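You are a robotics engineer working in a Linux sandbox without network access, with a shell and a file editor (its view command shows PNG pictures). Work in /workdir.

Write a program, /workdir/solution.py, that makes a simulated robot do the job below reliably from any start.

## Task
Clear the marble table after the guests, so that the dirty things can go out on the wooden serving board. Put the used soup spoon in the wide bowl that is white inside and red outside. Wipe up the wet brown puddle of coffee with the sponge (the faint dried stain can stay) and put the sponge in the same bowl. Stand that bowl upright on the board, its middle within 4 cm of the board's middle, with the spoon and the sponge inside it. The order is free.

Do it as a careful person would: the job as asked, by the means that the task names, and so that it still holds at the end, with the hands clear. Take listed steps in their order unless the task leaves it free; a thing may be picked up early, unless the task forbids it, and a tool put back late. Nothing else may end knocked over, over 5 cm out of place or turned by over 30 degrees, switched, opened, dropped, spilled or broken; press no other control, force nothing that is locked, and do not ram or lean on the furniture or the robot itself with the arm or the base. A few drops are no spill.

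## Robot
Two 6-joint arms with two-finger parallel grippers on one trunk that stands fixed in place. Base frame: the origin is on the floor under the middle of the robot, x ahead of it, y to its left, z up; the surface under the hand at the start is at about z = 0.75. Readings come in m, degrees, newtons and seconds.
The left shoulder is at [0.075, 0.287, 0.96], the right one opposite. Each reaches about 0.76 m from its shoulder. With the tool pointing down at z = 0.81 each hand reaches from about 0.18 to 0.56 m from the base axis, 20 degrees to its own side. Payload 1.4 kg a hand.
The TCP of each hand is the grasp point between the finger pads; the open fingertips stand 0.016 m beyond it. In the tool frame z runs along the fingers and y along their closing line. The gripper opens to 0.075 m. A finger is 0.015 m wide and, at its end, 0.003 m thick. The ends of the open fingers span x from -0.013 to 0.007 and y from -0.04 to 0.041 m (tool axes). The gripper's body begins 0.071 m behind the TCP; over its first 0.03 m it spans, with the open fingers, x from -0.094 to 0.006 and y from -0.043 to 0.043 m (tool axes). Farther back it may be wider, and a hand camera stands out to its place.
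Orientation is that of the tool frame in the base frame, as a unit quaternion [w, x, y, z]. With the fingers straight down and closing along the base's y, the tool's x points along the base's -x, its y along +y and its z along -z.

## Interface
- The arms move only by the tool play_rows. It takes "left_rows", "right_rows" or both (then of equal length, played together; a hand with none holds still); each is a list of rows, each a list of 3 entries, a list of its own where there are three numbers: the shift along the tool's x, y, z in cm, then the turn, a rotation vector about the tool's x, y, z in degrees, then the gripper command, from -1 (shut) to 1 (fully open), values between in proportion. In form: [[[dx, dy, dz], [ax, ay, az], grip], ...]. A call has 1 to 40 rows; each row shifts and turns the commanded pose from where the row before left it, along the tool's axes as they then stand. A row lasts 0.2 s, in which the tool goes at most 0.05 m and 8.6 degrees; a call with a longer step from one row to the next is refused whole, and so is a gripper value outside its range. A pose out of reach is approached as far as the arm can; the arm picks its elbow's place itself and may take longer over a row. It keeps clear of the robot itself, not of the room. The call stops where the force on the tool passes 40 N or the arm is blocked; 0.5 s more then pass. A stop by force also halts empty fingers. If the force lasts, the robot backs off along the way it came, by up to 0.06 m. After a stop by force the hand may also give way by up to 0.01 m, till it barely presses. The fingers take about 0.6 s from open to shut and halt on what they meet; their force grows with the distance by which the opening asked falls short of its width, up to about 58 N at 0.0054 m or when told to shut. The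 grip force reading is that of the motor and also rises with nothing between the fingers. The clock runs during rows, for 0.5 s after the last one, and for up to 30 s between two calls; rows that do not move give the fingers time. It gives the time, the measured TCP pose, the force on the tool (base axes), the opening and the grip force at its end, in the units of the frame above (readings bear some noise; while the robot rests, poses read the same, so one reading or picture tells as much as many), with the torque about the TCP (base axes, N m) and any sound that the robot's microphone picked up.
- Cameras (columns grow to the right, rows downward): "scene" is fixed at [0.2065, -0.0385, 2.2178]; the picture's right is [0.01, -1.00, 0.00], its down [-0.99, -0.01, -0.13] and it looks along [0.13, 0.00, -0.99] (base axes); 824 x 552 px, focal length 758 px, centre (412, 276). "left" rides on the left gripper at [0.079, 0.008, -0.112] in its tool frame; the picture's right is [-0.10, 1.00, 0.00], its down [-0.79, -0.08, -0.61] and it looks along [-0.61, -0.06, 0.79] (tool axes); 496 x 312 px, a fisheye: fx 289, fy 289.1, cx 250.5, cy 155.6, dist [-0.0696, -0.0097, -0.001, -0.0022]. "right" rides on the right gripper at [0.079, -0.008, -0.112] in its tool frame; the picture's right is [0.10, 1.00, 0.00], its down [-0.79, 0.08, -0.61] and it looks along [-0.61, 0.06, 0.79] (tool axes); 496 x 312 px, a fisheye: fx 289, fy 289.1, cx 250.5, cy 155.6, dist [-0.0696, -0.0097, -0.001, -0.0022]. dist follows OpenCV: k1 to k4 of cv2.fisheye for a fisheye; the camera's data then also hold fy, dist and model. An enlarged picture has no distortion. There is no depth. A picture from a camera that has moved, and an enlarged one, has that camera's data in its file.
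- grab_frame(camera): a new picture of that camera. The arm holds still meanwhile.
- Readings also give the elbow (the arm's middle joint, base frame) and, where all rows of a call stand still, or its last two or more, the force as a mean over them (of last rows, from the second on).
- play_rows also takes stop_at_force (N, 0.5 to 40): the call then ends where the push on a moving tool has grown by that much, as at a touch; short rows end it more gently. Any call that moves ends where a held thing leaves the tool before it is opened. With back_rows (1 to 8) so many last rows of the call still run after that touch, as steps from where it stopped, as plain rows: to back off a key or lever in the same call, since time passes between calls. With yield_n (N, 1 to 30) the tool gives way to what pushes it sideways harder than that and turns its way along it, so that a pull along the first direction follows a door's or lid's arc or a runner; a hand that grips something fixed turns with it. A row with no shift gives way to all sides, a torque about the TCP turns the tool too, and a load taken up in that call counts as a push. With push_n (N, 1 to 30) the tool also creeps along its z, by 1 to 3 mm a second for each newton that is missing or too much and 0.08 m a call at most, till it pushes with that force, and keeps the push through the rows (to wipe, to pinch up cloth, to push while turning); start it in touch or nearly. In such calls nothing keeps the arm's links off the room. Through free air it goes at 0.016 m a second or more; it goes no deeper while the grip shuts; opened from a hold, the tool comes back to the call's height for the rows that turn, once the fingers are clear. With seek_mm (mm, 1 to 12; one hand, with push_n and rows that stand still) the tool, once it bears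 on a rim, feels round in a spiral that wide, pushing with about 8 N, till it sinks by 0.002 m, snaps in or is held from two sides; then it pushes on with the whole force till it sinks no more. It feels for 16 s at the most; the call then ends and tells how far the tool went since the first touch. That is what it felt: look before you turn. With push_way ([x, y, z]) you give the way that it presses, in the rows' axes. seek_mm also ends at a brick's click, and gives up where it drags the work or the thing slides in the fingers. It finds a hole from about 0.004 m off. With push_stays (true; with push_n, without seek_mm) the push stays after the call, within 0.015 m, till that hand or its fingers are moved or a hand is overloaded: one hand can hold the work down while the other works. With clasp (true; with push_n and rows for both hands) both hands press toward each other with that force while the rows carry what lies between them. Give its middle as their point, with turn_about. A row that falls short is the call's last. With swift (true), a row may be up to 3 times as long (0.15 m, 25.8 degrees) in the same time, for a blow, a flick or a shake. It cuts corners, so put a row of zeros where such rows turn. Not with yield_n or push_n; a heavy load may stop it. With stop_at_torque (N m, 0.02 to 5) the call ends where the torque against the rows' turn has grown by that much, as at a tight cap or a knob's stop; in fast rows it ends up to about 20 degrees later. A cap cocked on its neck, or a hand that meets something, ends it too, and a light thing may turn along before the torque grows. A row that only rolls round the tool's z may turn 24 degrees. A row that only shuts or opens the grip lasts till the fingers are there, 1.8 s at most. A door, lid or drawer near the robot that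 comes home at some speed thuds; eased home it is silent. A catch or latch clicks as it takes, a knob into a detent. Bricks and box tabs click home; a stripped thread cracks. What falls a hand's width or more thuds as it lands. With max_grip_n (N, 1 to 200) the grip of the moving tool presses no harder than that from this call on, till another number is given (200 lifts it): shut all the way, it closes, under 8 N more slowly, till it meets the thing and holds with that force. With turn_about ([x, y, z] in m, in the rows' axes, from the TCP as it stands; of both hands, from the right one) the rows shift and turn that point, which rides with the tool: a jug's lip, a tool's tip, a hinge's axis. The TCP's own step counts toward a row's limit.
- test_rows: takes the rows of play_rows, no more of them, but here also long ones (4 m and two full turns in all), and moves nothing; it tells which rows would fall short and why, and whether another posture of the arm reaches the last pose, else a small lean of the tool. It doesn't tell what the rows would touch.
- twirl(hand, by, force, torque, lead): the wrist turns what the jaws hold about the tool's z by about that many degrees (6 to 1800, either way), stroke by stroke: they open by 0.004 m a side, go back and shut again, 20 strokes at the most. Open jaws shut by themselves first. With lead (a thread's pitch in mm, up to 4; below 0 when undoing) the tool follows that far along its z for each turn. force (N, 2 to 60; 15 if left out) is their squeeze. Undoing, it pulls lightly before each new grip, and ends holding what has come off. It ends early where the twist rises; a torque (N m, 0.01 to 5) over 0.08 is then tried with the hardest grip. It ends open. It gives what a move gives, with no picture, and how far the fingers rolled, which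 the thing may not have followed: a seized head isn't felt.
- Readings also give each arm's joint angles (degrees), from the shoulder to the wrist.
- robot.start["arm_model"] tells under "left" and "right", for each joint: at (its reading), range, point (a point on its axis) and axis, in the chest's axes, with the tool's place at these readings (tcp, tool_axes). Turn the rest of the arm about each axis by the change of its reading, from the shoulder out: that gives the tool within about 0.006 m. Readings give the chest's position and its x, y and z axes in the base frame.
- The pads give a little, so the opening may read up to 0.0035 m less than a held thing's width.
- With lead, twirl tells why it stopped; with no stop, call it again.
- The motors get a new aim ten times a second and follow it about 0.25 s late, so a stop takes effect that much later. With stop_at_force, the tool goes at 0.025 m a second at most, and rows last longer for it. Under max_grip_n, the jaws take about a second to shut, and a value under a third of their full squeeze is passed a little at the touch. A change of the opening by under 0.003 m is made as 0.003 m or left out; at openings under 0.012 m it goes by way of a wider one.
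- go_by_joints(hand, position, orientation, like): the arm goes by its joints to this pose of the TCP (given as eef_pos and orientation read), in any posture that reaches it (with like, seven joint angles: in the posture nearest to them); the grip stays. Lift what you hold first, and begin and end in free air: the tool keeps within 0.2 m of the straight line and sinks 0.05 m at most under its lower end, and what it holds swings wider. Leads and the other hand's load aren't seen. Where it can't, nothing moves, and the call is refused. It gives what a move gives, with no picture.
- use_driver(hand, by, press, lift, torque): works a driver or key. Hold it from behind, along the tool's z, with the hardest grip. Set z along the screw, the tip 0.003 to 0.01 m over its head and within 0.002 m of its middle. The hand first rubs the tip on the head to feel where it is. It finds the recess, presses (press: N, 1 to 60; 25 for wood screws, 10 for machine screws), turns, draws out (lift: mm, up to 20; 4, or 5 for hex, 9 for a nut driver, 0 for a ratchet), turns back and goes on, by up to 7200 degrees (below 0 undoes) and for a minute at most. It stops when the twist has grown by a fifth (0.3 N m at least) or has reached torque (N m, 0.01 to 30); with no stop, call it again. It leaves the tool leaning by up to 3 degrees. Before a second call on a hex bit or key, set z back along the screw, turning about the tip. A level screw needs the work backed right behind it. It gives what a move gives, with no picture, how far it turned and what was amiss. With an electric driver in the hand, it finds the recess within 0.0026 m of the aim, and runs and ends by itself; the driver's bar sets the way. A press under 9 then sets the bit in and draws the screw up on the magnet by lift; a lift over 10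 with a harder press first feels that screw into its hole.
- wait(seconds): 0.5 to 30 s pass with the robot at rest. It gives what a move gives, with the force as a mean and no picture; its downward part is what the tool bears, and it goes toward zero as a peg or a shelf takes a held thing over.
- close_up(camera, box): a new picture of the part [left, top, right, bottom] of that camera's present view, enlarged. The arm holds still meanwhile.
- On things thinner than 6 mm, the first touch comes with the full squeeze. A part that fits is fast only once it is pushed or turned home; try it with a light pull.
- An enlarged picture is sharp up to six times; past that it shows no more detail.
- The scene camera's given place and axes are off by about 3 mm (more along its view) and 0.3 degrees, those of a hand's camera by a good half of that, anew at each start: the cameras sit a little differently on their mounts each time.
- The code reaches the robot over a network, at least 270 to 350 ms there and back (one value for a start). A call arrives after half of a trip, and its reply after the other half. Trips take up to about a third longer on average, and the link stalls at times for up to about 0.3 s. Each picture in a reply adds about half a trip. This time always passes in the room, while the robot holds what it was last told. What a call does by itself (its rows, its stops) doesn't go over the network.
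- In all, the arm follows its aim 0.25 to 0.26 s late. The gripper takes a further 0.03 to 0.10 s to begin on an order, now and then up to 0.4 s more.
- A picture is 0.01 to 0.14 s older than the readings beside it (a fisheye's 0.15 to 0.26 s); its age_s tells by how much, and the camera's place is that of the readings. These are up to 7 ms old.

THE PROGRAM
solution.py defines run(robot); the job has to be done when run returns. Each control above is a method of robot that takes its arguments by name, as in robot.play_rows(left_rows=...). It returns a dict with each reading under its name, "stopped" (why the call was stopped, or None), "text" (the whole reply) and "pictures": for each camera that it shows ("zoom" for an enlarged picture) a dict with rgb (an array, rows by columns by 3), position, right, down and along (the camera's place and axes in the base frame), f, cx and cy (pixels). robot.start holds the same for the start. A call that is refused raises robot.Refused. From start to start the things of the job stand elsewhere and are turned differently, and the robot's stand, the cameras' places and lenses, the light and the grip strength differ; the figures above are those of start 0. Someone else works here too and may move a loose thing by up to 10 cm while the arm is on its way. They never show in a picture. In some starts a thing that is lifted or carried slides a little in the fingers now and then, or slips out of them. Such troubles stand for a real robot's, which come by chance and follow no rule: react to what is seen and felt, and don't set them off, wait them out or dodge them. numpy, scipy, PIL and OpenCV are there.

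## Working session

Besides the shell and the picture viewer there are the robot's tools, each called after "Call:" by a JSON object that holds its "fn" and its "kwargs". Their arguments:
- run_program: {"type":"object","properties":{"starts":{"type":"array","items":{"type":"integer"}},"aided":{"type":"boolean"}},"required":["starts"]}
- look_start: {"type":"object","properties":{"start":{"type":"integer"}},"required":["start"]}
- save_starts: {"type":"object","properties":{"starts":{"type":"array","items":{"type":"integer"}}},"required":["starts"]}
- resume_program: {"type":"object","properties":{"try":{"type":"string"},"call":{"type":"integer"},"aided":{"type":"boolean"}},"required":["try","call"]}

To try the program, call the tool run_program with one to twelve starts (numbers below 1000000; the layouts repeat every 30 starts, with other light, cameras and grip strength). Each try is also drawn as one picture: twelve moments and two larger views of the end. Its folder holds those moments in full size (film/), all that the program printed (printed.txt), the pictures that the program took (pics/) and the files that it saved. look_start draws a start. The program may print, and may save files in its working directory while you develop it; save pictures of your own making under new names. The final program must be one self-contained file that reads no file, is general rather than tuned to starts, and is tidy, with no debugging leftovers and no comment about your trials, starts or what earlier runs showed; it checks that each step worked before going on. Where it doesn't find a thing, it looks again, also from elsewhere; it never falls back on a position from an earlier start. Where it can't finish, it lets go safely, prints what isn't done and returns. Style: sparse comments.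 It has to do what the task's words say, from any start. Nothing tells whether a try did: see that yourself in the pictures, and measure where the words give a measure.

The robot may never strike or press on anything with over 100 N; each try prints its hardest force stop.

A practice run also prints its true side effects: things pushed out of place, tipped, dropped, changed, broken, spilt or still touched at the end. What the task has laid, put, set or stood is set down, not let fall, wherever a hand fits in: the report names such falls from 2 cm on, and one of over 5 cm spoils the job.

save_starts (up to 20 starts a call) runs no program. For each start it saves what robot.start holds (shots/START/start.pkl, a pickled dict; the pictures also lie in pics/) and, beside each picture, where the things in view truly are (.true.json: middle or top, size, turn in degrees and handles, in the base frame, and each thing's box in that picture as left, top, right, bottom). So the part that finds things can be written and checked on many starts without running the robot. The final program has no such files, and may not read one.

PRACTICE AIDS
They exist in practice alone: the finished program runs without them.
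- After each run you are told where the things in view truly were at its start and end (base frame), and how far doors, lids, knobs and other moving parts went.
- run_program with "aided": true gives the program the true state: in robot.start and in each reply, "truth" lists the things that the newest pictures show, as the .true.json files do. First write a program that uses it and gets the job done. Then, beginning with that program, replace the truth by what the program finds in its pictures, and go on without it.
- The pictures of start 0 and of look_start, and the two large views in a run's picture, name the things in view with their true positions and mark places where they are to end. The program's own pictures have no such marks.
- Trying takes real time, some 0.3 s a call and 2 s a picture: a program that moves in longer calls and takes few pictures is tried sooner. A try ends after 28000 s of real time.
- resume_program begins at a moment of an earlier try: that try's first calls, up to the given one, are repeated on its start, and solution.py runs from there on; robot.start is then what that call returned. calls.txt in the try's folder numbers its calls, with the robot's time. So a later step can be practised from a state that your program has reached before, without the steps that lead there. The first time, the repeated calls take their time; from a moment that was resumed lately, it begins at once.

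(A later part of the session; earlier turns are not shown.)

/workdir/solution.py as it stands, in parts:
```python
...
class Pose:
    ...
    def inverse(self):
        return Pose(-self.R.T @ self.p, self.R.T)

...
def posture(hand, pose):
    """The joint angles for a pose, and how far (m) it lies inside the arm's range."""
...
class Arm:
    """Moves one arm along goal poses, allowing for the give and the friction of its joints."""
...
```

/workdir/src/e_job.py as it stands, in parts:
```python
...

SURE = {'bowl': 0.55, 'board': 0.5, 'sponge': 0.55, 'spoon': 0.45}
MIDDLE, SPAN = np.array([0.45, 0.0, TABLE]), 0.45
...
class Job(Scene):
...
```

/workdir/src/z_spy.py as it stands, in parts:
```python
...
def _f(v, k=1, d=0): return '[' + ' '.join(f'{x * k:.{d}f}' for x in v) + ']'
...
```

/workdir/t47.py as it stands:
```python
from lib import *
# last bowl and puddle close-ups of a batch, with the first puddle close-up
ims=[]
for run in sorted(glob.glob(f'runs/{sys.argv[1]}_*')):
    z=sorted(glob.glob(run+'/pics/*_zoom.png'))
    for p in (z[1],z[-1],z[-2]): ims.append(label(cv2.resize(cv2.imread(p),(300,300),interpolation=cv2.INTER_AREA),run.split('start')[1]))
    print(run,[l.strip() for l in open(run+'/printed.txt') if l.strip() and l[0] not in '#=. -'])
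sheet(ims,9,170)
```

```bash
cd /workdir && head -12 runs/064_start219/printed.txt | cut -c1-150; echo; head -60 runs/065_start219/printed.txt | cut -c1-150
```

```text
#1 119s l travel<park p[198 449 1002] err[-2 -1 2] rot[-0.4 -1.2 -0.3] F[3 3 2] w74.7 g0 
#2 pic scene survey spoon[488 -24 759]t13y-87 bowl[404 -257 810]t0y170 sponge[654 158 766]top0.782 board[404 -256 759]t0y12
#3 pic zoom look_into_bowl
#4 pic zoom survey
== survey {'bowl': ('[402 -262 768]', 0), 'board': ('[397 -261 750]', 10), 'sponge': ('[654 153 750]', 43), 'spoon': ('[487 -30 750]', -85)} in  coffe
   bowl:1.80 board:0.95 bowl:1.97 handle:0.01 sponge:0.00 edge:0.00 sponge:1.00 edge:0.97 spoon:0.93 
-- plan_pick spoon ease 0.92 right 0.0s uses 24 best 1.00
-- plan_pick spoon ease 0.10 right 0.0s uses 5 best 0.93
#5 129s r travel<approach p[486 -40 844] err[-2 0 -2] rot[0.2 0.4 -0.3] F[-12 -6 -1] w50.3 g0 
#6 130s r line<approach p[486 -40 815] err[-2 1 -1] rot[0.2 0.4 -0.0] F[0 0 1] w50.3 g0 
#7 pic right sight
   found [484 -29 750] yaw -87 shift [-2 1] sure 0.63

#1 pic scene survey spoon[511 -28 760]t178y-72 bowl[404 -257 810]t0y170 sponge[654 158 766]top0.782 board[404 -256 759]t0y12
#2 pic zoom look_into_bowl
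#3 pic zoom survey
== survey {'bowl': ('[402 -262 768]', 0), 'board': ('[397 -261 750]', 10), 'sponge': ('[654 153 750]', 43), 'spoon': ('[510 -30 750]', -71)} in  coffe
   bowl:1.80 board:0.94 bowl:1.96 handle:0.02 sponge:0.00 edge:0.00 sponge:1.00 edge:0.97 spoon:0.73 
-- plan_pick spoon ease 0.86 left 0.0s uses 24 best 1.00
-- plan_pick spoon ease -2.04 right 0.0s uses 5 best 0.93
#4 99s l travel<approach p[509 -26 848] err[0 1 3] rot[0.2 -0.5 0.0] F[-1 2 0] w50.0 g0 
#5 100s l line<approach p[509 -25 818] err[-0 2 3] rot[0.2 -0.4 -0.1] F[-8 4 1] w50.0 g0 
#6 pic left sight
   found [516 -39 750] yaw -72 shift [6 -9] sure 0.89
#7 102s l line<approach p[519 -36 793] err[4 0 0] rot[-0.4 -0.7 0.2] F[-12 8 2] w50.0 g0 
#8 pic left sight
   found [512 -41 750] yaw -70 shift [-4 -2] sure 0.76
#9 104s l line<approach p[506 -35 782] err[-5 3 -11] rot[1.1 1.4 -0.1] F[0 0 -1] w50.0 g0 
#10 pic left sight
   found [515 -46 750] yaw -72 shift [3 -5] sure 0.78
#11 106s l line<touch_down p[518 -47 778] err[5 -3 11] rot[-0.7 -0.8 0.4] F[-9 7 2] w50.0 g0 
#12 107s l line<touch_down p[519 -47 777] err[6 -4 16] rot[-0.9 -1.3 0.2] F[6 -3 6] w50.0 g0 
#13 111s l jaws<close_on p[521 -49 775] err[7 -5 14] rot[-1.3 -1.8 -0.2] F[-4 5 3] w4.4 g29 
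#14 113s l line<take p[513 -46 798] err[-0 -3 3] rot[-0.8 0.0 -0.4] F[4 -1 -3] w1.9 g24 
the spoon is slipping
#15 114s l line<recover p[513 -46 818] err[-1 -2 2] rot[-0.8 0.0 -0.4] F[0 0 -3] w1.9 g24 
#16 115s l travel<recover p[512 -43 800] err[-2 0 -0] rot[-0.1 -0.0 -0.4] F[6 -4 0] w1.9 g24 
#17 117s l line<set_down p[514 -43 788] err[-0 0 4] rot[-0.3 -0.3 -0.3] F[-5 3 3] w1.9 g24 
#18 118s l line<touch_down p[514 -44 786] err[0 -1 14] rot[-0.2 -0.3 -0.3] F[-4 3 6] w1.9 g24 
#19 119s l line<touch_down p[516 -45 786] err[3 -1 19] rot[-0.7 -0.7 -0.2] F[-11 8 7] w1.9 g24 
#20 120s l line<ease_off p[515 -44 793] err[2 -1 7] rot[-0.2 -0.3 -0.2] F[-9 5 -0] w1.9 g23 
#21 122s l jaws<let_go p[518 -45 794] err[5 -2 8] rot[-0.5 -1.0 -0.1] F[3 -1 1] w75.1 g0 
#22 124s l line<set_down p[514 -43 810] err[1 0 -6] rot[0.4 0.2 -0.1] F[2 -1 -2] w75.1 g0 
#23 126s l line<set_down p[514 -42 858] err[0 1 -7] rot[0.4 0.3 -0.0] F[-5 4 -4] w75.1 g0 
#24 127s l jaws<recover p[514 -43 861] err[0 0 -4] rot[0.3 0.0 -0.1] F[-1 -0 -2] w75.1 g0 
#25 129s l recover<run p[506 -14 935] err[2 1 -2] rot[0.6 0.0 0.2] F[-8 4 -3] w75.1 g0 
#26 134s l travel<park p[198 450 1002] err[-2 -0 2] rot[0.6 -0.3 0.1] F[3 1 2] w75.1 g0 
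#27 pic scene survey spoon[495 -24 759]t13y-86
#28 pic zoom look_into_bowl
#29 pic zoom survey
== survey {'bowl': ('[402 -262 768]', 0), 'board': ('[397 -261 750]', 10), 'sponge': ('[654 153 750]', 43), 'spoon': ('[494 -27 750]', -84)} in  coffe
   bowl:1.80 board:0.94 bowl:1.96 handle:0.02 sponge:0.00 edge:0.00 sponge:1.00 edge:0.97 spoon:0.92 
-- plan_pick spoon ease 0.92 right 0.0s uses 24 best 1.00
-- plan_pick spoon ease 0.24 right 0.0s uses 5 best 0.93
#30 142s r travel<approach p[495 -40 848] err[1 -2 1] rot[0.3 0.3 -0.4] F[-11 -3 0] w50.3 g0 
#31 143s r line<approach p[494 -40 816] err[-0 -2 0] rot[0.3 0.3 -0.6] F[-5 -2 2] w50.3 g0 
#32 pic right sight
   found [496 -26 750] yaw -87 shift [3 2] sure 0.81
#33 145s r line<approach p[496 -36 794] err[-0 1 0] rot[-0.4 -0.0 -0.1] F[-1 -2 3] w50.3 g0 
#34 pic right sight
   found [497 -25 750] yaw -86 shift [1 1] sure 0.75
#35 147s r line<touch_down p[498 -36 767] err[1 -0 -1] rot[-0.0 -0.2 0.3] F[-0 2 1] w50.3 g0 
#36 149s r line<touch_down p[500 -34 766] err[3 2 4] rot[0.3 -0.9 0.2] F[-2 -2 2] w50.3 g0 
#37 150s r line<touch_down p[500 -34 766] err[2 2 9] rot[0.6 -0.8 0.3] F[-2 -1 5] w50.3 g0 
#38 154s r jaws<close_on p[496 -34 764] err[-2 1 8] rot[1.3 0.3 0.4] F[-3 -2 5] w5.6 g28 
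#39 155s r line<take p[495 -35 786] err[-3 0 -5] rot[0.4 0.3 0.6] F[0 -1 -3] w5.6 g27 
#40 157s r travel<lay_aside p[448 -38 795] err[-1 -1 -1] rot[0.1 0.3 -0.5] F[-1 -1 -0] w5.6 g28 
#41 158s r line<set_down p[447 -37 780] err[-1 -1 -0] rot[0.3 0.1 -0.4] F[0 -1 0] w5.6 g28 
#42 160s r line<touch_down p[446 -37 770] err[-2 -0 2] rot[0.2 0.6 -0.4] F[-7 -3 4] w5.6 g28 
#43 161s r line<touch_down p[447 -36 767] err[-2 1 5] rot[0.5 0.5 -0.4] F[-3 -2 4] w5.9 g28 
#44 162s r line<touch_down p[447 -35 767] err[-1 2 11] rot[0.8 0.3 -0.3] F[-4 -3 5] w5.6 g28 
#45 163s r line<ease_off p[446 -36 769] err[-2 1 2] rot[0.3 0.8 -0.2] F[0 -0 -2] w5.6 g27 
#46 165s r jaws<let_go p[447 -36 771] err[-1 1 4] rot[0.4 0.7 -0.2] F[-1 -1 -1] w49.6 g0 
```

Call:
{"fn": "run_program", "kwargs": {"starts": [249,250,251,252,253,254,255,256,257,258,259,222], "aided": true}}

```text
start 249: the program ran to its end; ended at 277 s after 167 calls; force stops 0; side effects: none; picture: runs/066_start249/film.png
truly, at the start (base frame, m): soup spoon middle [0.391, -0.006, 0.759], turned -79.0 degrees; noodle bowl middle [0.54, -0.02, 0.792], turned 180.0 degrees; sponge middle [0.654, 0.158, 0.766]; wooden serving board top [0.404, -0.256, 0.768], turned 12.0 degrees; wooden serving board middle [0.404, -0.256, 0.759], turned 12.0 degrees
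truly, at the end (base frame, m): soup spoon middle [0.414, -0.204, 0.831], turned -88.0 degrees; noodle bowl middle [0.398, -0.256, 0.81], turned 150.0 degrees; sponge middle [0.395, -0.271, 0.835]; wooden serving board top [0.404, -0.256, 0.768], turned 12.0 degrees; wooden serving board middle [0.404, -0.256, 0.759], turned 12.0 degrees
.........................................................................................................................................................................................................................................................................................................................................................................................................................................................................................................................................................................................................................................................................................................................................................................................................................................................................................................................................................................................................................................................................................................................................................................................................................................................................................................................................................................................................................................................................................................................................................................................................................................................................................................................................................................................................................................................................................................................................................................................................................................................................................................................................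..........................................................................................................................................................................................................................................................................................................................................................................................................................................................

start 250: the program ran to its end; ended at 353 s after 198 calls; force stops 0; side effects: none; picture: runs/066_start250/film.png
truly, at the start (base frame, m): soup spoon middle [0.358, 0.082, 0.759], turned 44.0 degrees; noodle bowl middle [0.497, -0.087, 0.792], turned -144.0 degrees; sponge middle [0.699, -0.035, 0.766]; wooden serving board top [0.408, -0.333, 0.768], turned -33.0 degrees; wooden serving board middle [0.408, -0.333, 0.759], turned -33.0 degrees
truly, at the end (base frame, m): soup spoon middle [0.428, -0.274, 0.833], turned -111.0 degrees; noodle bowl middle [0.41, -0.332, 0.81], turned -169.0 degrees; sponge middle [0.405, -0.341, 0.826]; wooden serving board top [0.408, -0.333, 0.768], turned -33.0 degrees; wooden serving board middle [0.408, -0.333, 0.759], turned -33.0 degrees
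................................................................................................................................................................................................................................................................................................................................................................................................................................................................................................................................................................................................................................................................................................................................................................................................................................................................................................................................................................................................................................................................................................................................................................................................................................................................................................................................................................................................................................................................................................................................................................................................................................................................................................................................................................................................................................................................................................................................................................................................................................................................................................................................................................................................................................................................................................................................................................................................................................................................................................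...................................................................................................

start 251: the program ran to its end; ended at 279 s after 152 calls; force stops 0; side effects: none; picture: runs/066_start251/film.png
truly, at the start (base frame, m): soup spoon middle [0.331, 0.029, 0.759], turned 127.0 degrees; noodle bowl middle [0.586, 0.029, 0.792], turned 41.0 degrees; sponge middle [0.606, 0.338, 0.766]; wooden serving board top [0.522, -0.252, 0.768], turned 169.0 degrees; wooden serving board middle [0.522, -0.252, 0.759], turned 169.0 degrees
truly, at the end (base frame, m): soup spoon middle [0.532, -0.196, 0.831], turned -116.0 degrees; noodle bowl middle [0.516, -0.25, 0.81], turned 12.0 degrees; sponge middle [0.517, -0.262, 0.825]; wooden serving board middle [0.522, -0.252, 0.759], turned 169.0 degrees
....................................................................................................................................................................................................................................................................................................................................................................................................................................................................................................................................................................................................................................................................................................................................................................................................................................................................................................................................................................................................................................................................................................................................................................................................................................................................................................................................................................................................................................................................................................................................................................................................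...............................................................................................................................................................................................................................................................................................................................................................................................................................................................................................................................................................................................................................................................................................................................................................................................................................................................................................................................................................................................

start 252: the program ran to its end; ended at 351 s after 198 calls; force stops 0; side effects: none; picture: runs/066_start252/film.png
truly, at the start (base frame, m): soup spoon middle [0.399, -0.092, 0.759], turned -64.0 degrees; noodle bowl middle [0.545, 0.028, 0.792], turned 44.0 degrees; sponge middle [0.476, 0.289, 0.766]; wooden serving board top [0.73, -0.114, 0.768], turned -125.0 degrees
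truly, at the end (base frame, m): soup spoon middle [0.766, -0.081, 0.83], turned -135.0 degrees; noodle bowl middle [0.727, -0.117, 0.81], turned 26.0 degrees; sponge middle [0.731, -0.121, 0.823]; wooden serving board top [0.73, -0.114, 0.768], turned -125.0 degrees
..................................................................................................................................................................................................................................................................................................................................................................................................................................................................................................................................................................................................................................................................................................................................................................................................................................................................................................................................................................................................................................................................................................................................................................................................................................................................................................................................................................................................................................................................................................................................................................................................................................................................................................................................................................................................................................................................................................................................................................................................................................................................................................................................................................................................................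.................................................................................................................................................................................................................................................................................................................................................................................

start 253: the program ran to its end; ended at 276 s after 159 calls; force stops 0; side effects: none; picture: runs/066_start253/film.png
truly, at the start (base frame, m): soup spoon middle [0.381, 0.059, 0.759], turned 165.0 degrees; noodle bowl middle [0.602, -0.002, 0.792], turned -7.0 degrees; sponge middle [0.597, 0.299, 0.766]; wooden serving board top [0.448, -0.256, 0.768], turned -172.0 degrees; wooden serving board middle [0.448, -0.256, 0.759], turned -172.0 degrees
truly, at the end (base frame, m): soup spoon middle [0.476, -0.299, 0.831], turned 120.0 degrees; noodle bowl middle [0.446, -0.252, 0.81], turned -39.0 degrees; sponge middle [0.441, -0.25, 0.826]; wooden serving board top [0.448, -0.256, 0.768], turned -172.0 degrees; wooden serving board middle [0.448, -0.256, 0.759], turned -172.0 degrees
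................................................................................................................................................................................................................................................................................................................................................................................................................................................................................................................................................................................................................................................................................................................................................................................................................................................................................................................................................................................................................................................................................................................................................................................................................................................................................................................................................................................................................................................................................................................................................................................................................................................................................................................................................................................................................................................................................................................................................................................................................................................................................................................................................................................................................................................................................................................................................................................................................................................................................................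...................................................................................................

start 254: the program ran to its end; ended at 259 s after 150 calls; force stops 0; side effects: none; picture: runs/066_start254/film.png
truly, at the start (base frame, m): soup spoon middle [0.305, 0.029, 0.759], turned -87.0 degrees; noodle bowl middle [0.54, -0.07, 0.792], turned 180.0 degrees; sponge middle [0.553, 0.216, 0.766]; wooden serving board top [0.534, -0.349, 0.768], turned -17.0 degrees; wooden serving board middle [0.534, -0.349, 0.759], turned -17.0 degrees
truly, at the end (base frame, m): soup spoon middle [0.559, -0.281, 0.832], turned -137.0 degrees; noodle bowl middle [0.534, -0.334, 0.81], turned 154.0 degrees; sponge middle [0.533, -0.343, 0.822]; wooden serving board top [0.534, -0.349, 0.768], turned -17.0 degrees; wooden serving board middle [0.534, -0.349, 0.759], turned -17.0 degrees
...........................................................................................................................................................................................................................................................................................................................................................................................................................................................................................................................................................................................................................................................................................................................................................................................................................................................................................................................................................................................................................................................................................................................................................................................................................................................................................................................................................................................................................................................................................................................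........................................................................................................................................................................................................................................................................................................................................................................................................................................................................................................................................................................................................................................................................................................................................................................................................................................................................................................................................................................................................................................................................

start 255: the program ran to its end; ended at 280 s after 167 calls; force stops 0; side effects: none; picture: runs/066_start255/film.png
truly, at the start (base frame, m): soup spoon middle [0.357, 0.001, 0.759], turned 55.0 degrees; noodle bowl middle [0.665, 0.027, 0.792], turned 173.0 degrees; sponge middle [0.642, 0.261, 0.766]; wooden serving board top [0.556, -0.204, 0.768], turned 6.0 degrees; wooden serving board middle [0.556, -0.204, 0.759], turned 6.0 degrees
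truly, at the end (base frame, m): soup spoon middle [0.553, -0.27, 0.836], turned 91.0 degrees; noodle bowl middle [0.554, -0.201, 0.81], turned 157.0 degrees; sponge middle [0.551, -0.188, 0.827]; wooden serving board top [0.556, -0.204, 0.768], turned 6.0 degrees
.....................................................................................................................................................................................................................................................................................................................................................................................................................................................................................................................................................................................................................................................................................................................................................................................................................................................................................................................................................................................................................................................................................................................................................................................................................................................................................................................................................................................................................................................................................................................................................................................................................................................................................................................................................................................................................................................................................................................................................................................................................................................................................................................................................................................................................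..............................................................................................................................................................................................................................................................................................................................................................................

start 256: the program ran to its end; ended at 279 s after 163 calls; force stops 0; side effects: none; picture: runs/066_start256/film.png
truly, at the start (base frame, m): soup spoon middle [0.366, 0.041, 0.759], turned 124.0 degrees; noodle bowl middle [0.555, 0.038, 0.792], turned 177.0 degrees; sponge middle [0.742, 0.23, 0.766]; wooden serving board top [0.547, -0.239, 0.768], turned 149.0 degrees; wooden serving board middle [0.547, -0.239, 0.759], turned 149.0 degrees
truly, at the end (base frame, m): soup spoon middle [0.595, -0.276, 0.831], turned 160.0 degrees; noodle bowl middle [0.55, -0.239, 0.81], turned 146.0 degrees; sponge middle [0.546, -0.231, 0.824]
...................................................................................................................................................................................................................................................................................................................................................................................................................................................................................................................................................................................................................................................................................................................................................................................................................................................................................................................................................................................................................................................................................................................................................................................................................................................................................................................................................................................................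................................................................................................................................................................................................................................................................................................................................................................................................................................................................................................................................................................................................................................................................................................................................................................................................................................................................................................................................................................................................................................................................................................................................................................................................

start 257: the program ran to its end; ended at 318 s after 172 calls; force stops 0; side effects: none; picture: runs/066_start257/film.png
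truly, at the start (base frame, m): soup spoon middle [0.328, 0.057, 0.759], turned 108.0 degrees; noodle bowl middle [0.583, 0.002, 0.792], turned 8.0 degrees; sponge middle [0.695, 0.217, 0.766]; wooden serving board top [0.395, -0.22, 0.768], turned -9.0 degrees; wooden serving board middle [0.395, -0.22, 0.759], turned -9.0 degrees
truly, at the end (base frame, m): soup spoon middle [0.404, -0.147, 0.836], turned -97.0 degrees; noodle bowl middle [0.392, -0.215, 0.81], turned -8.0 degrees; sponge middle [0.384, -0.217, 0.82]; wooden serving board top [0.395, -0.22, 0.768], turned -9.0 degrees; wooden serving board middle [0.395, -0.22, 0.759], turned -9.0 degrees
..........................................................................................................................................................................................................................................................................................................................................................................................................................................................................................................................................................................................................................................................................................................................................................................................................................................................................................................................................................................................................................................................................................................................................................................................................................................................................................................................................................................................................................................................................................................................................................................................................................................................................................................................................................................................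.........................................................................................................................................................................................................................................................................................................................................................................................................................................................................................................................................................................................................................................................................................................................................................................................................

start 258: the program ran to its end; ended at 257 s after 151 calls; force stops 0; side effects: none; picture: runs/066_start258/film.png
truly, at the start (base frame, m): soup spoon middle [0.321, -0.042, 0.759], turned -171.0 degrees; noodle bowl middle [0.554, 0.004, 0.792], turned 100.0 degrees; sponge middle [0.533, 0.185, 0.766]; wooden serving board top [0.575, -0.236, 0.768], turned 12.0 degrees; wooden serving board middle [0.575, -0.236, 0.759], turned 12.0 degrees
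truly, at the end (base frame, m): soup spoon middle [0.621, -0.213, 0.829], turned -159.0 degrees; noodle bowl middle [0.575, -0.23, 0.81], turned 70.0 degrees; sponge middle [0.562, -0.232, 0.828]; wooden serving board top [0.575, -0.236, 0.768], turned 12.0 degrees
...................................................................................................................................................................................................................................................................................................................................................................................................................................................................................................................................................................................................................................................................................................................................................................................................................................................................................................................................................................................................................................................................................................................................................................................................................................................................................................................................................................................................................................................................................................................................................................................................................................................................................................................................................................................................................................................................................................................................................................................................................................................................................................................................................................................................................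................................................................................................................................................................................................................................................................................................................................................................................

start 259: the program ran to its end; ended at 336 s after 185 calls; force stops 0; side effects: none; picture: runs/066_start259/film.png
truly, at the start (base frame, m): soup spoon middle [0.318, 0.05, 0.759], turned 51.0 degrees; noodle bowl middle [0.584, 0.066, 0.792], turned 99.0 degrees; sponge middle [0.558, 0.312, 0.766]; wooden serving board top [0.389, -0.171, 0.768], turned 178.0 degrees; wooden serving board middle [0.389, -0.171, 0.759], turned 178.0 degrees
truly, at the end (base frame, m): soup spoon middle [0.394, -0.082, 0.838], turned -88.0 degrees; noodle bowl middle [0.401, -0.153, 0.81], turned 108.0 degrees; sponge middle [0.399, -0.16, 0.826]; wooden serving board middle [0.389, -0.171, 0.759], turned 178.0 degrees
.........................................................................................................................................................................................................................................................................................................................................................................................................................................................................................................................................................................................................................................................................................................................................................................................................................................................................................................................................................................................................................................................................................................................................................................................................................................................................................................................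..........................................................................................................................................................................................................................................................................................................................................................................................................................................................................................................................................................................................................................................................................................................................................................................................................................................................................................................................................................................................................................................................................................................................................................................................................................................................................

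start 222: the program ran to its end; ended at 370 s after 200 calls; force stops 0; side effects: none; picture: runs/066_start222/film.png
truly, at the start (base frame, m): soup spoon middle [0.399, -0.092, 0.759], turned -64.0 degrees; noodle bowl middle [0.545, 0.028, 0.792], turned 44.0 degrees; sponge middle [0.476, 0.289, 0.766]; wooden serving board top [0.73, -0.114, 0.768], turned -125.0 degrees; wooden serving board middle [0.73, -0.114, 0.759], turned -125.0 degrees
truly, at the end (base frame, m): soup spoon middle [0.782, -0.06, 0.837], turned -122.0 degrees; noodle bowl middle [0.732, -0.113, 0.81], turned 27.0 degrees; sponge middle [0.728, -0.127, 0.818]; wooden serving board top [0.73, -0.114, 0.768], turned -125.0 degrees
...........................................................................................................................................................................................................................................................................................................................................................................................................................................................................................................................................................................................................................................................................................................................................................................................................................................................................................................................................................................................................................................................................................................................................................................................................................................................................................................................................................................................................................................................................................................................................................................................................................................................................................................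........................................................................................................................................................................................................................................................................................................................................................................................................................................................................................................................................................................................................................................................................................................................................................................................................................................................................................
```

```bash
cd /workdir && rm -rf dev/src_v8 && cp -r src dev/src_v8 && python3 t47.py 066; for r in runs/066_*; do echo "$r $(grep -h -A1 'jaws<close_on' $r/printed.txt | grep -E ' w[0-9]\.[0-9] g[123]' | awk '{printf "%s ", $(NF-1)}')"; done; grep -E '^(==|--|the|   [a-z]+:)' runs/066_start259/printed.txt | cut -c1-190 | head -12; sed -n '/plan_bowl/,/== survey/p' runs/066_start259/printed.txt | head -40 | cut -c1-140
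```

```text
runs/066_start222 ['the spoon is not where it was', 'All done.']
runs/066_start249 ['All done.']
runs/066_start250 ['All done.']
runs/066_start251 ['All done.']
runs/066_start252 ['All done.']
runs/066_start253 ['the spoon is not where it was', 'All done.']
runs/066_start254 ['All done.']
runs/066_start255 ['All done.']
runs/066_start256 ['All done.']
runs/066_start257 ['All done.']
runs/066_start258 ['All done.']
runs/066_start259 ['the bowl is not where it was', 'the spoon is not where it was', 'Not done: put the sponge in the bowl']
runs/066_start222 
runs/066_start249 w6.3 w6.1 
runs/066_start250 w6.0 
runs/066_start251 w7.0 w7.0 
runs/066_start252 w7.0 w7.0 
runs/066_start253 w6.7 w6.7 
runs/066_start254 
runs/066_start255 w5.2 w5.2 
runs/066_start256 
runs/066_start257 w5.5 w5.5 
runs/066_start258 w7.0 
runs/066_start259 w5.5 w5.3 
== survey {'bowl': ('[578 70 750]', 0), 'board': ('[377 -167 750]', -1), 'sponge': ('[551 319 750]', 146), 'spoon': ('[309 54 750]', 51)} in  coffee 6144 sponge 
   bowl:1.62 board:0.96 bowl:1.59 handle:0.01 sponge:0.00 edge:0.00 sponge:0.99 edge:1.00 spoon:0.87 
-- plan_bowl  ease 0.99 right 0.3s 
the bowl is not where it was
== survey {'bowl': ('[588 8 750]', 0), 'board': ('[377 -167 750]', -1), 'sponge': ('[552 318 750]', 146), 'spoon': ('[310 55 750]', 51)} in  coffee 6165 sponge 
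   bowl:1.61 board:0.97 bowl:1.65 handle:0.01 sponge:0.00 edge:0.00 sponge:0.99 edge:1.00 spoon:0.88 
-- plan_bowl  ease 0.99 right 0.2s 
== survey {'bowl': ('[394 -150 768]', 0), 'board': ('[377 -167 750]', -1), 'sponge': ('[551 319 750]', 146), 'spoon': ('[310 55 750]', 51)} in  coffee 6158 sponge 
   bowl:1.67 board:0.93 bowl:1.94 handle:0.01 sponge:0.00 edge:0.00 sponge:0.99 edge:1.00 spoon:0.87 
-- plan_pick spoon ease 1.00 left 0.0s uses 24 best 1.00
-- plan_pick spoon ease 0.92 right 0.0s uses 9 best 0.93
the spoon is not where it was
-- plan_bowl  ease 0.99 right 0.3s 
#6 13s r travel<approach p[455 10 904] err[-2 1 -0] rot[-0.4 0.1 0.1] F[-6 -5 -0] w46.0 g0 
#7 pic scene bowl_is_gone bowl[595 4 792]t0y100
   found [588 8 750] yaw 0 shift [10 -62] sure 1.39
the bowl is not where it was
#8 15s r jaws<recover p[456 11 904] err[-1 2 -0] rot[-0.1 -0.2 0.0] F[-3 -2 0] w75.0 g0 
#9 17s r recover<run p[427 -8 973] err[-0 0 1] rot[-0.0 -0.4 0.0] F[1 1 -2] w75.0 g0 
#10 21s r travel<park p[200 -446 1003] err[0 4 3] rot[-0.1 -0.2 -0.2] F[3 -2 2] w75.0 g0 
#11 pic scene survey
#12 pic zoom look_into_bowl
#13 pic zoom survey
== survey {'bowl': ('[588 8 750]', 0), 'board': ('[377 -167 750]', -1), 'sponge': ('[552 318 750]', 146), 'spoon': ('[310 55 750]', 51)} in 
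-- plan_bowl  ease 0.99 right 0.2s 
#14 31s r travel<approach p[474 -67 901] err[-1 -0 -3] rot[-0.4 0.2 -0.5] F[-1 -0 2] w46.0 g0 
#15 pic scene bowl_is_gone
   found [588 8 750] yaw 0 shift [0 0] sure 1.58
#16 33s r line<approach p[489 -58 879] err[-0 0 -0] rot[-0.4 0.1 -0.0] F[-8 -5 0] w46.0 g0 
#17 pic right sight
   found [600 25 769] yaw -0 shift [12 17] sure 0.84
#18 38s r line<approach p[512 -39 873] err[2 -1 2] rot[0.3 -0.4 0.0] F[-4 -4 1] w46.0 g0 
#19 pic right sight
   found [598 28 766] yaw -0 shift [10 20] sure 0.89
#20 43s r line<place_bowl p[539 -18 817] err[0 0 -1] rot[-0.1 0.2 0.2] F[-5 -5 2] w46.0 g0 
#21 44s r jaws<close_on p[544 -16 824] err[6 2 6] rot[0.7 -1.3 -0.4] F[-5 -4 2] w10.3 g52 
#22 46s r bear<place_bowl p[544 -15 828] err[6 4 9] rot[0.9 -1.8 -0.7] F[-1 -1 -3] w10.3 g52 
#23 48s r carry_to<place_bowl p[540 -16 867] err[1 2 -3] rot[0.7 -0.8 -0.5] F[3 1 -5] w11.8 g52 
#24 50s r carry_to<place_bowl p[501 -48 898] err[-2 -0 -2] rot[-0.5 0.9 0.7] F[3 3 -4] w11.8 g52 
#25 52s r carry_to<place_bowl p[465 -75 900] err[-3 1 -0] rot[-0.4 0.9 0.7] F[2 2 -2] w11.8 g52 
#26 54s r carry_to<place_bowl p[430 -106 900] err[-3 -0 -0] rot[-0.1 1.1 0.6] F[1 1 -2] w11.8 g52 
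#27 56s r carry_to<place_bowl p[394 -135 899] err[-3 0 -1] rot[-0.3 1.1 0.8] F[0 1 -2] w11.8 g52 
#28 57s r carry_to<place_bowl p[362 -165 900] err[-1 -1 -1] rot[-0.4 0.9 0.7] F[1 3 -2] w11.8 g52 
#29 59s r carry_to<place_bowl p[326 -193 899] err[-2 0 -1] rot[-0.4 1.0 0.7] F[-1 -0 -3] w11.8 g52 
#30 pic scene board_is_gone bowl[383 -158 853]t13y109
   board gone False
#31 63s r line<place_bowl p[340 -185 854] err[13 9 13] rot[1.8 -3.4 0.4] F[-0 -1 2] w11.5 g52 
#32 65s r place_bowl<run p[336 -186 847] err[9 7 11] rot[2.1 -2.7 0.1] F[-0 1 4] w11.3 g52 
#33 67s r jaws<let_go p[337 -186 847] err[9 7 11] rot[2.0 -2.8 -0.0] F[-0 -0 -0] w46.2 g0 
#34 69s r line<place_bowl p[271 -226 914] err[-6 -4 -4] rot[2.7 -3.9 -0.5] F[-0 3 -3] w46.2 g0 
#35 75s r travel<park p[189 -454 980] err[-11 -4 -20] rot[2.8 -3.3 -0.1] F[-2 5 -5] w46.2 g0 
#36 pic scene survey bowl[402 -154 810]t0y105
```

View /workdir/view/z.png

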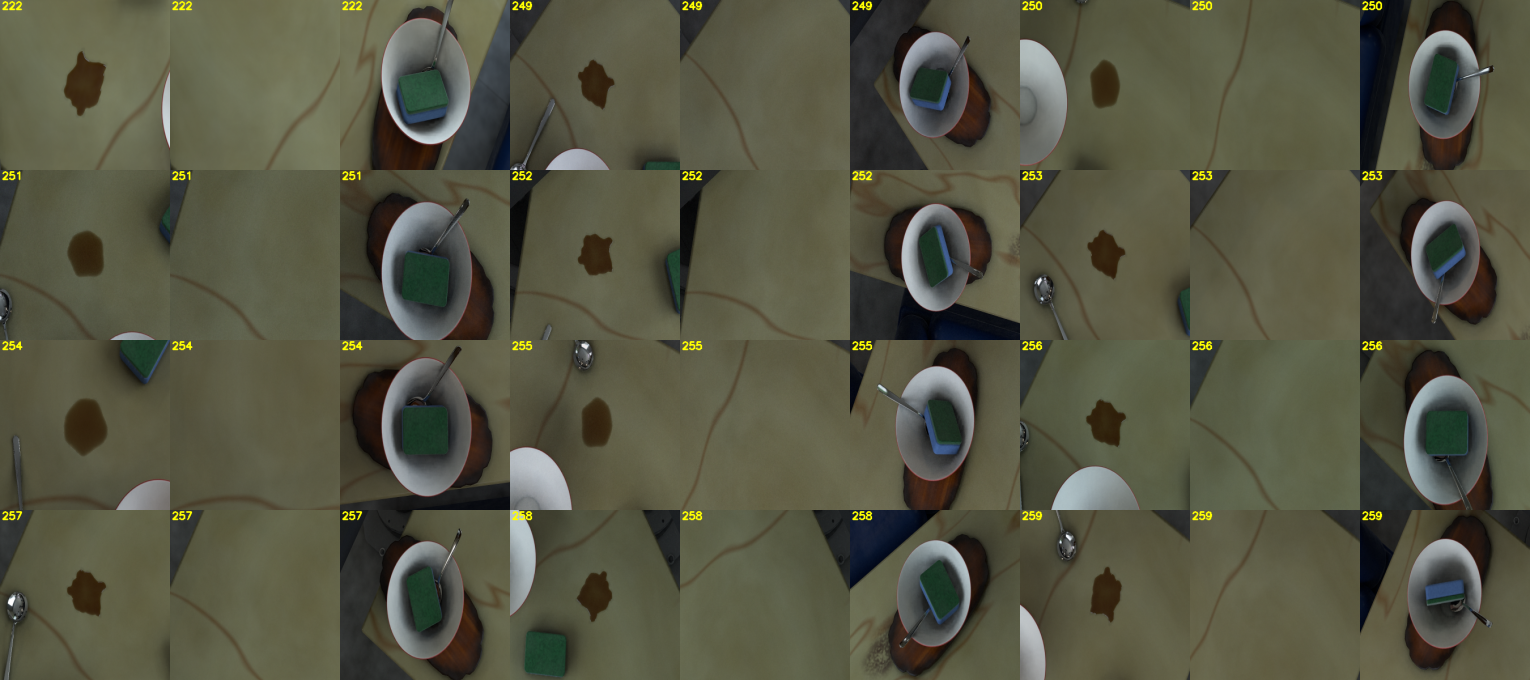

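```bash
cd /workdir && sed -n '29,36p' runs/066_start259/calls.txt | cut -c1-260; tail -32 runs/066_start259/printed.txt | cut -c1-170 | grep -v '^\.'; grep -h 'handle:' runs/06[0-6]*/printed.txt | sed -E 's/.*handle:[0-9.]+ (sponge:[-0-9.]+ edge:[-0-9.]+).*/\1/' | sort | uniq -c | head -20
```

```text
29 59.2 s play_rows
30 59.6 s grab_frame
31 62.6 s play_rows
32 64.7 s play_rows
33 66.8 s play_rows
34 69.0 s play_rows
35 75.1 s play_rows
36 75.5 s grab_frame
#161 294s l jaws<let_go p[384 -160 823] err[3 1 -1] rot[0.3 -0.4 0.4] F[1 -0 -2] w74.5 g0 
#162 295s l line<leave_sponge p[386 -158 824] err[-1 -3 -0] rot[-0.3 -0.4 0.3] F[3 -5 -1] w74.5 g0 
#163 296s l line<leave_sponge p[380 -162 825] err[5 5 1] rot[0.1 -0.5 0.9] F[-1 8 2] w74.5 g0 
#164 298s l line<leave_sponge p[383 -161 826] err[2 -0 2] rot[-0.3 -0.7 0.5] F[2 -5 -1] w74.5 g0 
#165 299s l line<leave_sponge p[379 -157 864] err[-2 4 -6] rot[0.4 0.2 -0.1] F[1 -2 -2] w74.5 g0 
#166 pic left g spoon[394 -82 838]t48y-88 bowl[401 -153 810]t0y108 sponge[399 -160 826]top0.867
   foam 429 both 23 iou 0.03
#167 300s l line<leave_sponge p[390 -145 866] err[-4 3 -7] rot[0.6 0.7 0.1] F[-2 2 -2] w74.5 g0 
#168 pic left g
   foam 379 both 201 iou 0.33
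#169 303s l line<set_down p[392 -147 920] err[-2 1 -4] rot[0.1 0.5 -0.2] F[1 -1 -2] w74.5 g0 
#170 308s l travel<park p[198 448 999] err[-2 -2 -1] rot[0.1 -0.2 -0.0] F[1 -0 0] w74.5 g0 
#171 pic scene survey
#172 pic zoom look_into_bowl
#173 312s l travel<survey p[271 144 1013] err[1 -6 -2] rot[-1.0 -0.6 0.1] F[-3 2 -0] w74.5 g0 
#174 pic left survey
#175 316s l travel<park p[200 450 1000] err[0 -0 0] rot[0.1 -0.2 0.1] F[4 2 3] w74.5 g0 
#176 320s r travel<survey p[278 -150 1017] err[8 0 2] rot[0.8 -1.3 -0.9] F[-3 -4 -4] w74.8 g0 
#177 pic right survey
#178 323s r travel<park p[200 -454 1001] err[-0 -4 1] rot[-0.2 0.2 -0.3] F[5 -2 3] w74.8 g0 
#179 326s l travel<survey p[399 250 970] err[-1 -0 -0] rot[-0.5 -0.2 0.1] F[-4 1 -1] w74.5 g0 
#180 pic left survey
#181 329s l travel<park p[197 449 998] err[-3 -1 -2] rot[0.1 -0.6 0.3] F[3 0 2] w74.5 g0 
#182 332s r travel<survey p[410 -253 972] err[10 -3 2] rot[0.2 -0.9 -0.7] F[-1 -1 -0] w74.8 g0 
#183 pic right survey
#184 335s r travel<park p[202 -449 1002] err[1 1 2] rot[0.2 0.5 -0.2] F[5 -2 3] w74.8 g0 
#185 pic zoom survey
== survey {'bowl': ('[394 -148 768]', 0), 'board': ('[377 -167 750]', -1), 'spoon': ('[388 -92 826]', -84)} in {'spoon'} coffee None sponge on edge 
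   bowl:1.66 board:0.93 bowl:1.78 handle:0.78 sponge:0.04 edge:0.51 sponge:0.00 edge:0.00 sponge:0.00 edge:0.00 sponge:0.00 edge:0.00 sponge:0.00 edge:0.00 sponge:0.00 ed
Not done: put the sponge in the bowl

    280 sponge:0.00 edge:0.00
      1 sponge:0.01 edge:0.47
      1 sponge:0.04 edge:0.51
      1 sponge:0.88 edge:0.91
      1 sponge:0.89 edge:0.96
      1 sponge:0.97 edge:0.95
      1 sponge:0.97 edge:0.99
      1 sponge:0.98 edge:1.00
      1 sponge:0.99 edge:0.98
      1 sponge:0.99 edge:0.99
      1 sponge:1.00 edge:0.94
      1 sponge:1.00 edge:0.96
      2 sponge:1.00 edge:0.98
      9 sponge:1.00 edge:0.99
     20 sponge:1.00 edge:1.00
```

```bash
cd /workdir && sed -i "s/'sponge': 0.55, 'spoon'/'sponge': 0.4, 'spoon'/" src/e_job.py && cat > dev/r17.py <<'E'

_play = Arm.play
def _p(A, rows, poses, options):
    f = A.robot.play_rows
    class R:
        def play_rows(s, **k):
            r = f(**k); print('TEXT', r['text'][:160].replace('\n', ' | ')); 
            d = A.sent.inverse() @ Pose(r[A.hand + '_eef_pos'], Rotation.from_quat(np.roll(r[A.hand + '_orientation'], -1)).as_matrix())
            print('  drift', _f(d.p, 1000), _f(Rotation.from_matrix(d.R).as_rotvec(degrees=True), 1, 1), 'q', _f(np.degrees(posture(A.hand, A.sent)[0])), r[A.hand + '_joint angles'], 'margin', round(posture(A.hand, A.sent)[1], 3))
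            return r
    keep, A.robot = A.robot, R()
    try: _play(A, rows, poses, options)
    finally: A.robot = keep
Arm.play = _p
Job.put_spoon = Job.wipe = Job.put_sponge = lambda self: False
E
cat src/[a-e]_*.py src/z_spy.py dev/r17.py > solution.py; python3 -c "import solution"
```

```text
(no output)
```

Call:
{"fn": "resume_program", "kwargs": {"try": "066_start259", "call": 10, "aided": true}}

```text
start 259: the program ran to its end; ended at 80 s after 28 calls; force stops 0; side effects: dish sponge was laid on the spill, not wiped over it; picture: runs/067_start259/film.png
truly, at the start (base frame, m): soup spoon middle [0.318, 0.05, 0.759], turned 51.0 degrees; noodle bowl middle [0.584, 0.066, 0.792], turned 99.0 degrees; sponge middle [0.558, 0.312, 0.766]; wooden serving board top [0.389, -0.171, 0.768], turned 178.0 degrees; wooden serving board middle [0.389, -0.171, 0.759], turned 178.0 degrees
truly, at the end (base frame, m): soup spoon middle [0.318, 0.05, 0.759], turned 51.0 degrees; noodle bowl middle [0.396, -0.158, 0.81], turned 104.0 degrees; sponge middle [0.558, 0.312, 0.766]; wooden serving board top [0.389, -0.171, 0.768], turned 178.0 degrees; wooden serving board middle [0.389, -0.171, 0.759], turned 178.0 degrees
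................................................................................................................................................................................................................................................................................................................................................................................................................................................................................................................................................................................................................................................................................................................................................................................................................................................................................................................................................................................................................................................................................................................................................................................................................................................................................................................................................................................................................................................................................................................................................................................................................................................................................................................................................................................................................................................................................................................................................................................................................................................................................................................................................................................................................................................................................................................................................................................................................................................................................................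...................................................................................................
```

```bash
cd /workdir && sed -n '/close_on/,/== survey/p' runs/067_start259/printed.txt | head -60 | cut -c1-210
```

```text
#11 46s r jaws<close_on p[544 -19 826] err[6 2 6] rot[1.0 -0.9 -0.1] F[-5 -4 4] w10.5 g52 
TEXT time: 47.7 | left_eef_pos: [0.1978, 0.4497, 0.9992] | left_orientation: [0.001, -0.391, 0.92, 0.0] | left_ft_force: [0.1, 0.9, 0.7] | left_ft_torque: [-0.03, 0.04, 0.03
  drift [-5 43 4] [-7.5 -0.7 0.3] q [35 43 88 4 -4 86] [35.5, 43.8, 0.0, 90.6, 9.1, 93.2, -85.4] margin 0.106
#12 48s r bear<place_bowl p[545 -19 829] err[7 2 9] rot[1.0 -1.3 -0.1] F[-2 -2 -2] w10.5 g52 
TEXT time: 49.8 | left_eef_pos: [0.1978, 0.4496, 0.9992] | left_orientation: [0.001, -0.391, 0.92, 0.0] | left_ft_force: [1.2, 0.9, 0.7] | left_ft_torque: [-0.02, 0.02, 0.03
  drift [-6 45 10] [-7.2 -1.2 0.1] q [35 38 85 14 -4 86] [35.5, 38.7, 0.0, 88.3, 16.8, 92.8, -85.6] margin 0.097
#13 50s r carry_to<place_bowl p[542 -21 872] err[3 1 -0] rot[0.9 -0.9 0.3] F[4 3 -5] w11.8 g52 
TEXT time: 52.0 | left_eef_pos: [0.1977, 0.4496, 0.9992] | left_orientation: [0.001, -0.391, 0.92, 0.0] | left_ft_force: [1.2, 1.6, 0.3] | left_ft_torque: [0.01, 0.02, 0.01]
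  drift [-6 49 11] [-8.5 -1.2 0.2] q [35 27 97 15 -4 87] [35.3, 27.7, 0.0, 99.3, 19.6, 92.9, -85.5] margin 0.11
#14 52s r carry_to<place_bowl p[500 -52 893] err[-3 -2 -5] rot[-0.6 1.4 0.0] F[-1 0 -5] w11.8 g52 
TEXT time: 53.9 | left_eef_pos: [0.1977, 0.4497, 0.9992] | left_orientation: [0.001, -0.392, 0.92, 0.0] | left_ft_force: [1.0, 0.1, 0.3] | left_ft_torque: [0.02, 0.04, 0.04]
  drift [-7 46 6] [-8.0 -1.2 0.1] q [34 18 110 11 -4 87] [35.1, 18.4, 0.0, 112.4, 15.6, 92.7, -85.8] margin 0.108
#15 54s r carry_to<place_bowl p[464 -80 896] err[-4 0 -2] rot[-0.6 1.1 0.1] F[-4 -2 -5] w11.8 g52 
TEXT time: 55.8 | left_eef_pos: [0.1977, 0.4496, 0.9992] | left_orientation: [0.001, -0.392, 0.92, 0.0] | left_ft_force: [0.7, 0.6, 0.2] | left_ft_torque: [-0.02, 0.02, 0.01
  drift [-5 42 3] [-7.8 -1.1 0.3] q [34 9 121 8 -4 88] [34.1, 9.1, 0.0, 123.5, 13.5, 92.3, -86.5] margin 0.106
#16 56s r carry_to<place_bowl p[431 -110 899] err[-2 -1 1] rot[-0.6 1.0 -0.1] F[1 1 -1] w11.8 g52 
TEXT time: 57.7 | left_eef_pos: [0.1977, 0.4497, 0.9992] | left_orientation: [0.001, -0.392, 0.92, 0.0] | left_ft_force: [0.5, 0.7, 0.1] | left_ft_torque: [0.02, 0.01, 0.01]
  drift [-7 45 3] [-7.8 -1.3 0.2] q [33 -0 132 7 -3 88] [33.4, -0.3, 0.0, 134.4, 12.3, 91.7, -87.2] margin 0.104
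#17 58s r carry_to<place_bowl p[393 -139 896] err[-5 -1 -2] rot[-0.6 1.2 0.1] F[-4 -3 -4] w11.8 g52 
TEXT time: 59.6 | left_eef_pos: [0.1977, 0.4496, 0.9992] | left_orientation: [0.002, -0.391, 0.92, 0.0] | left_ft_force: [0.9, -0.1, 0.3] | left_ft_torque: [-0.03, 0.0, 0.04
  drift [-4 41 2] [-7.6 -1.3 0.6] q [32 -11 141 8 -2 89] [31.6, -10.8, 0.0, 143.1, 14.0, 90.8, -88.5] margin 0.1
#18 60s r carry_to<place_bowl p[360 -170 899] err[-2 -2 1] rot[-0.5 1.2 -0.1] F[0 2 -3] w11.8 g53 
TEXT time: 61.5 | left_eef_pos: [0.1977, 0.4496, 0.9992] | left_orientation: [0.002, -0.391, 0.92, 0.0] | left_ft_force: [1.7, 0.4, -0.6] | left_ft_torque: [-0.02, 0.07, 0.0
  drift [-4 40 2] [-7.6 -1.2 0.6] q [30 -23 149 13 -1 91] [29.8, -22.8, 0.0, 150.8, 18.4, 90.0, -90.0] margin 0.091
#19 62s r carry_to<place_bowl p[326 -199 900] err[-2 -2 1] rot[-0.7 1.2 -0.2] F[-1 -0 -2] w11.8 g52 
#20 pic scene board_is_gone bowl[384 -163 853]t13y108
   board gone False
TEXT time: 64.8 | left_eef_pos: [0.1977, 0.4496, 0.9992] | left_orientation: [0.002, -0.391, 0.92, 0.0] | left_ft_force: [0.8, 0.1, 0.4] | left_ft_torque: [0.01, 0.03, 0.03]
  drift [-5 22 -2] [-4.1 -1.0 0.6] q [30 -12 159 -10 -0 91] [30.5, -13.0, 0.0, 160.6, -6.2, 90.0, -89.8] margin 0.054
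#21 65s r line<place_bowl p[334 -190 855] err[7 7 11] rot[2.0 -3.0 0.3] F[-1 -3 1] w11.8 g52 
TEXT time: 66.9 | left_eef_pos: [0.1976, 0.4496, 0.9992] | left_orientation: [0.002, -0.391, 0.92, 0.0] | left_ft_force: [0.4, 0.3, 0.1] | left_ft_torque: [0.0, 0.02, 0.02] | 
  drift [-4 -15 -6] [4.0 -0.4 0.3] q [30 -9 161 -6 0 90] [30.6, -12.0, 0.0, 161.8, -8.1, 89.6, -89.4] margin 0.048
#22 67s r place_bowl<run p[331 -190 848] err[4 6 9] rot[2.3 -2.5 0.3] F[-1 -1 7] w11.3 g52 
TEXT time: 69.0 | left_eef_pos: [0.1976, 0.4496, 0.9992] | left_orientation: [0.002, -0.391, 0.92, 0.0] | left_ft_force: [1.3, 0.8, 1.9] | left_mean force: [0.89, 0.93, 0.27
  drift [-3 -15 -7] [4.1 -0.2 0.5] q [30 -9 161 -6 0 90] [30.4, -12.1, 0.0, 161.8, -8.0, 89.8, -89.3] margin 0.048
#23 69s r jaws<let_go p[331 -191 848] err[4 5 10] rot[2.2 -2.6 -0.0] F[-0 -1 -0] w46.4 g0 
TEXT time: 71.3 | left_eef_pos: [0.1976, 0.4496, 0.9992] | left_orientation: [0.002, -0.391, 0.92, 0.0] | left_ft_force: [0.9, 0.3, 0.3] | left_ft_torque: [-0.02, 0.02, 0.03
  drift [-2 15 1] [3.8 0.1 0.8] q [30 -44 155 34 0 90] [30.8, -52.2, 0.0, 160.7, 32.0, 90.3, -88.7] margin 0.071
#24 71s r line<place_bowl p[267 -229 915] err[-10 -4 -5] rot[2.8 -3.7 -0.5] F[-0 3 -3] w46.4 g0 
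TEXT time: 77.3 | left_eef_pos: [0.1976, 0.4495, 0.9992] | left_orientation: [0.002, -0.391, 0.92, 0.0] | left_ft_force: [0.6, 0.8, 1.0] | left_ft_torque: [0.02, 0.04, 0.01]
  drift [7 -14 19] [-4.0 -0.7 -0.6] q [-47 -4 104 80 0 1] [-52.9, -6.0, 0.0, 110.4, 76.1, 85.5, -7.2] margin 0.009
#25 77s r travel<park p[186 -454 980] err[-14 -4 -20] rot[2.9 -3.4 0.1] F[-2 3 -3] w46.4 g0 
#26 pic scene survey bowl[396 -158 810]t0y104
#27 pic zoom look_into_bowl
#28 pic zoom survey
== survey {'bowl': ('[388 -154 768]', 0), 'board': ('[377 -167 750]', -1), 'sponge': ('[552 319 750]', 146), 'spoon': ('[311 55 750]', 51)} in  coffee 6167 sponge 
```

```bash
cd /workdir && sed -i "s/print('TEXT', r\['text'\]\[:160\].replace('\\\\n', ' | '));/print('TEXT', [l for l in r['text'].splitlines() if not l.startswith(('left_', 'right_', 'time', 'chest'))]);/" dev/r17.py && grep TEXT dev/r17.py && cat src/[a-e]_*.py src/z_spy.py dev/r17.py > solution.py; python3 -c "import solution"
```

```text
            r = f(**k); print('TEXT', [l for l in r['text'].splitlines() if not l.startswith(('left_', 'right_', 'time', 'chest'))]); 
```

Call:
{"fn": "resume_program", "kwargs": {"try": "066_start259", "call": 10, "aided": true}}

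```text
start 259: the program ran to its end; ended at 78 s after 28 calls; force stops 0; side effects: dish sponge was laid on the spill, not wiped over it; picture: runs/068_start259/film.png
truly, at the start (base frame, m): soup spoon middle [0.318, 0.05, 0.759], turned 51.0 degrees; noodle bowl middle [0.584, 0.066, 0.792], turned 99.0 degrees; sponge middle [0.558, 0.312, 0.766]; wooden serving board top [0.389, -0.171, 0.768], turned 178.0 degrees; wooden serving board middle [0.389, -0.171, 0.759], turned 178.0 degrees
truly, at the end (base frame, m): soup spoon middle [0.318, 0.05, 0.759], turned 51.0 degrees; noodle bowl middle [0.386, -0.165, 0.81], turned 101.0 degrees; sponge middle [0.558, 0.312, 0.766]; wooden serving board top [0.389, -0.171, 0.768], turned 178.0 degrees; wooden serving board middle [0.389, -0.171, 0.759], turned 178.0 degrees
.................................................................................................................................................................................................................................................................................................................................................................................................................................................................................................................................................................................................................................................................................................................................................................................................................................................................................................................................................................................................................................................................................................................................................................................................................................................................................................................................................................................................................................................................................................................................................................................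..................................................................................................................................................................................................................................................................................................................................................................................................................................................................................................................................................................................................................................................................................................................................................................................................................................................................................................................................................................................................................
```

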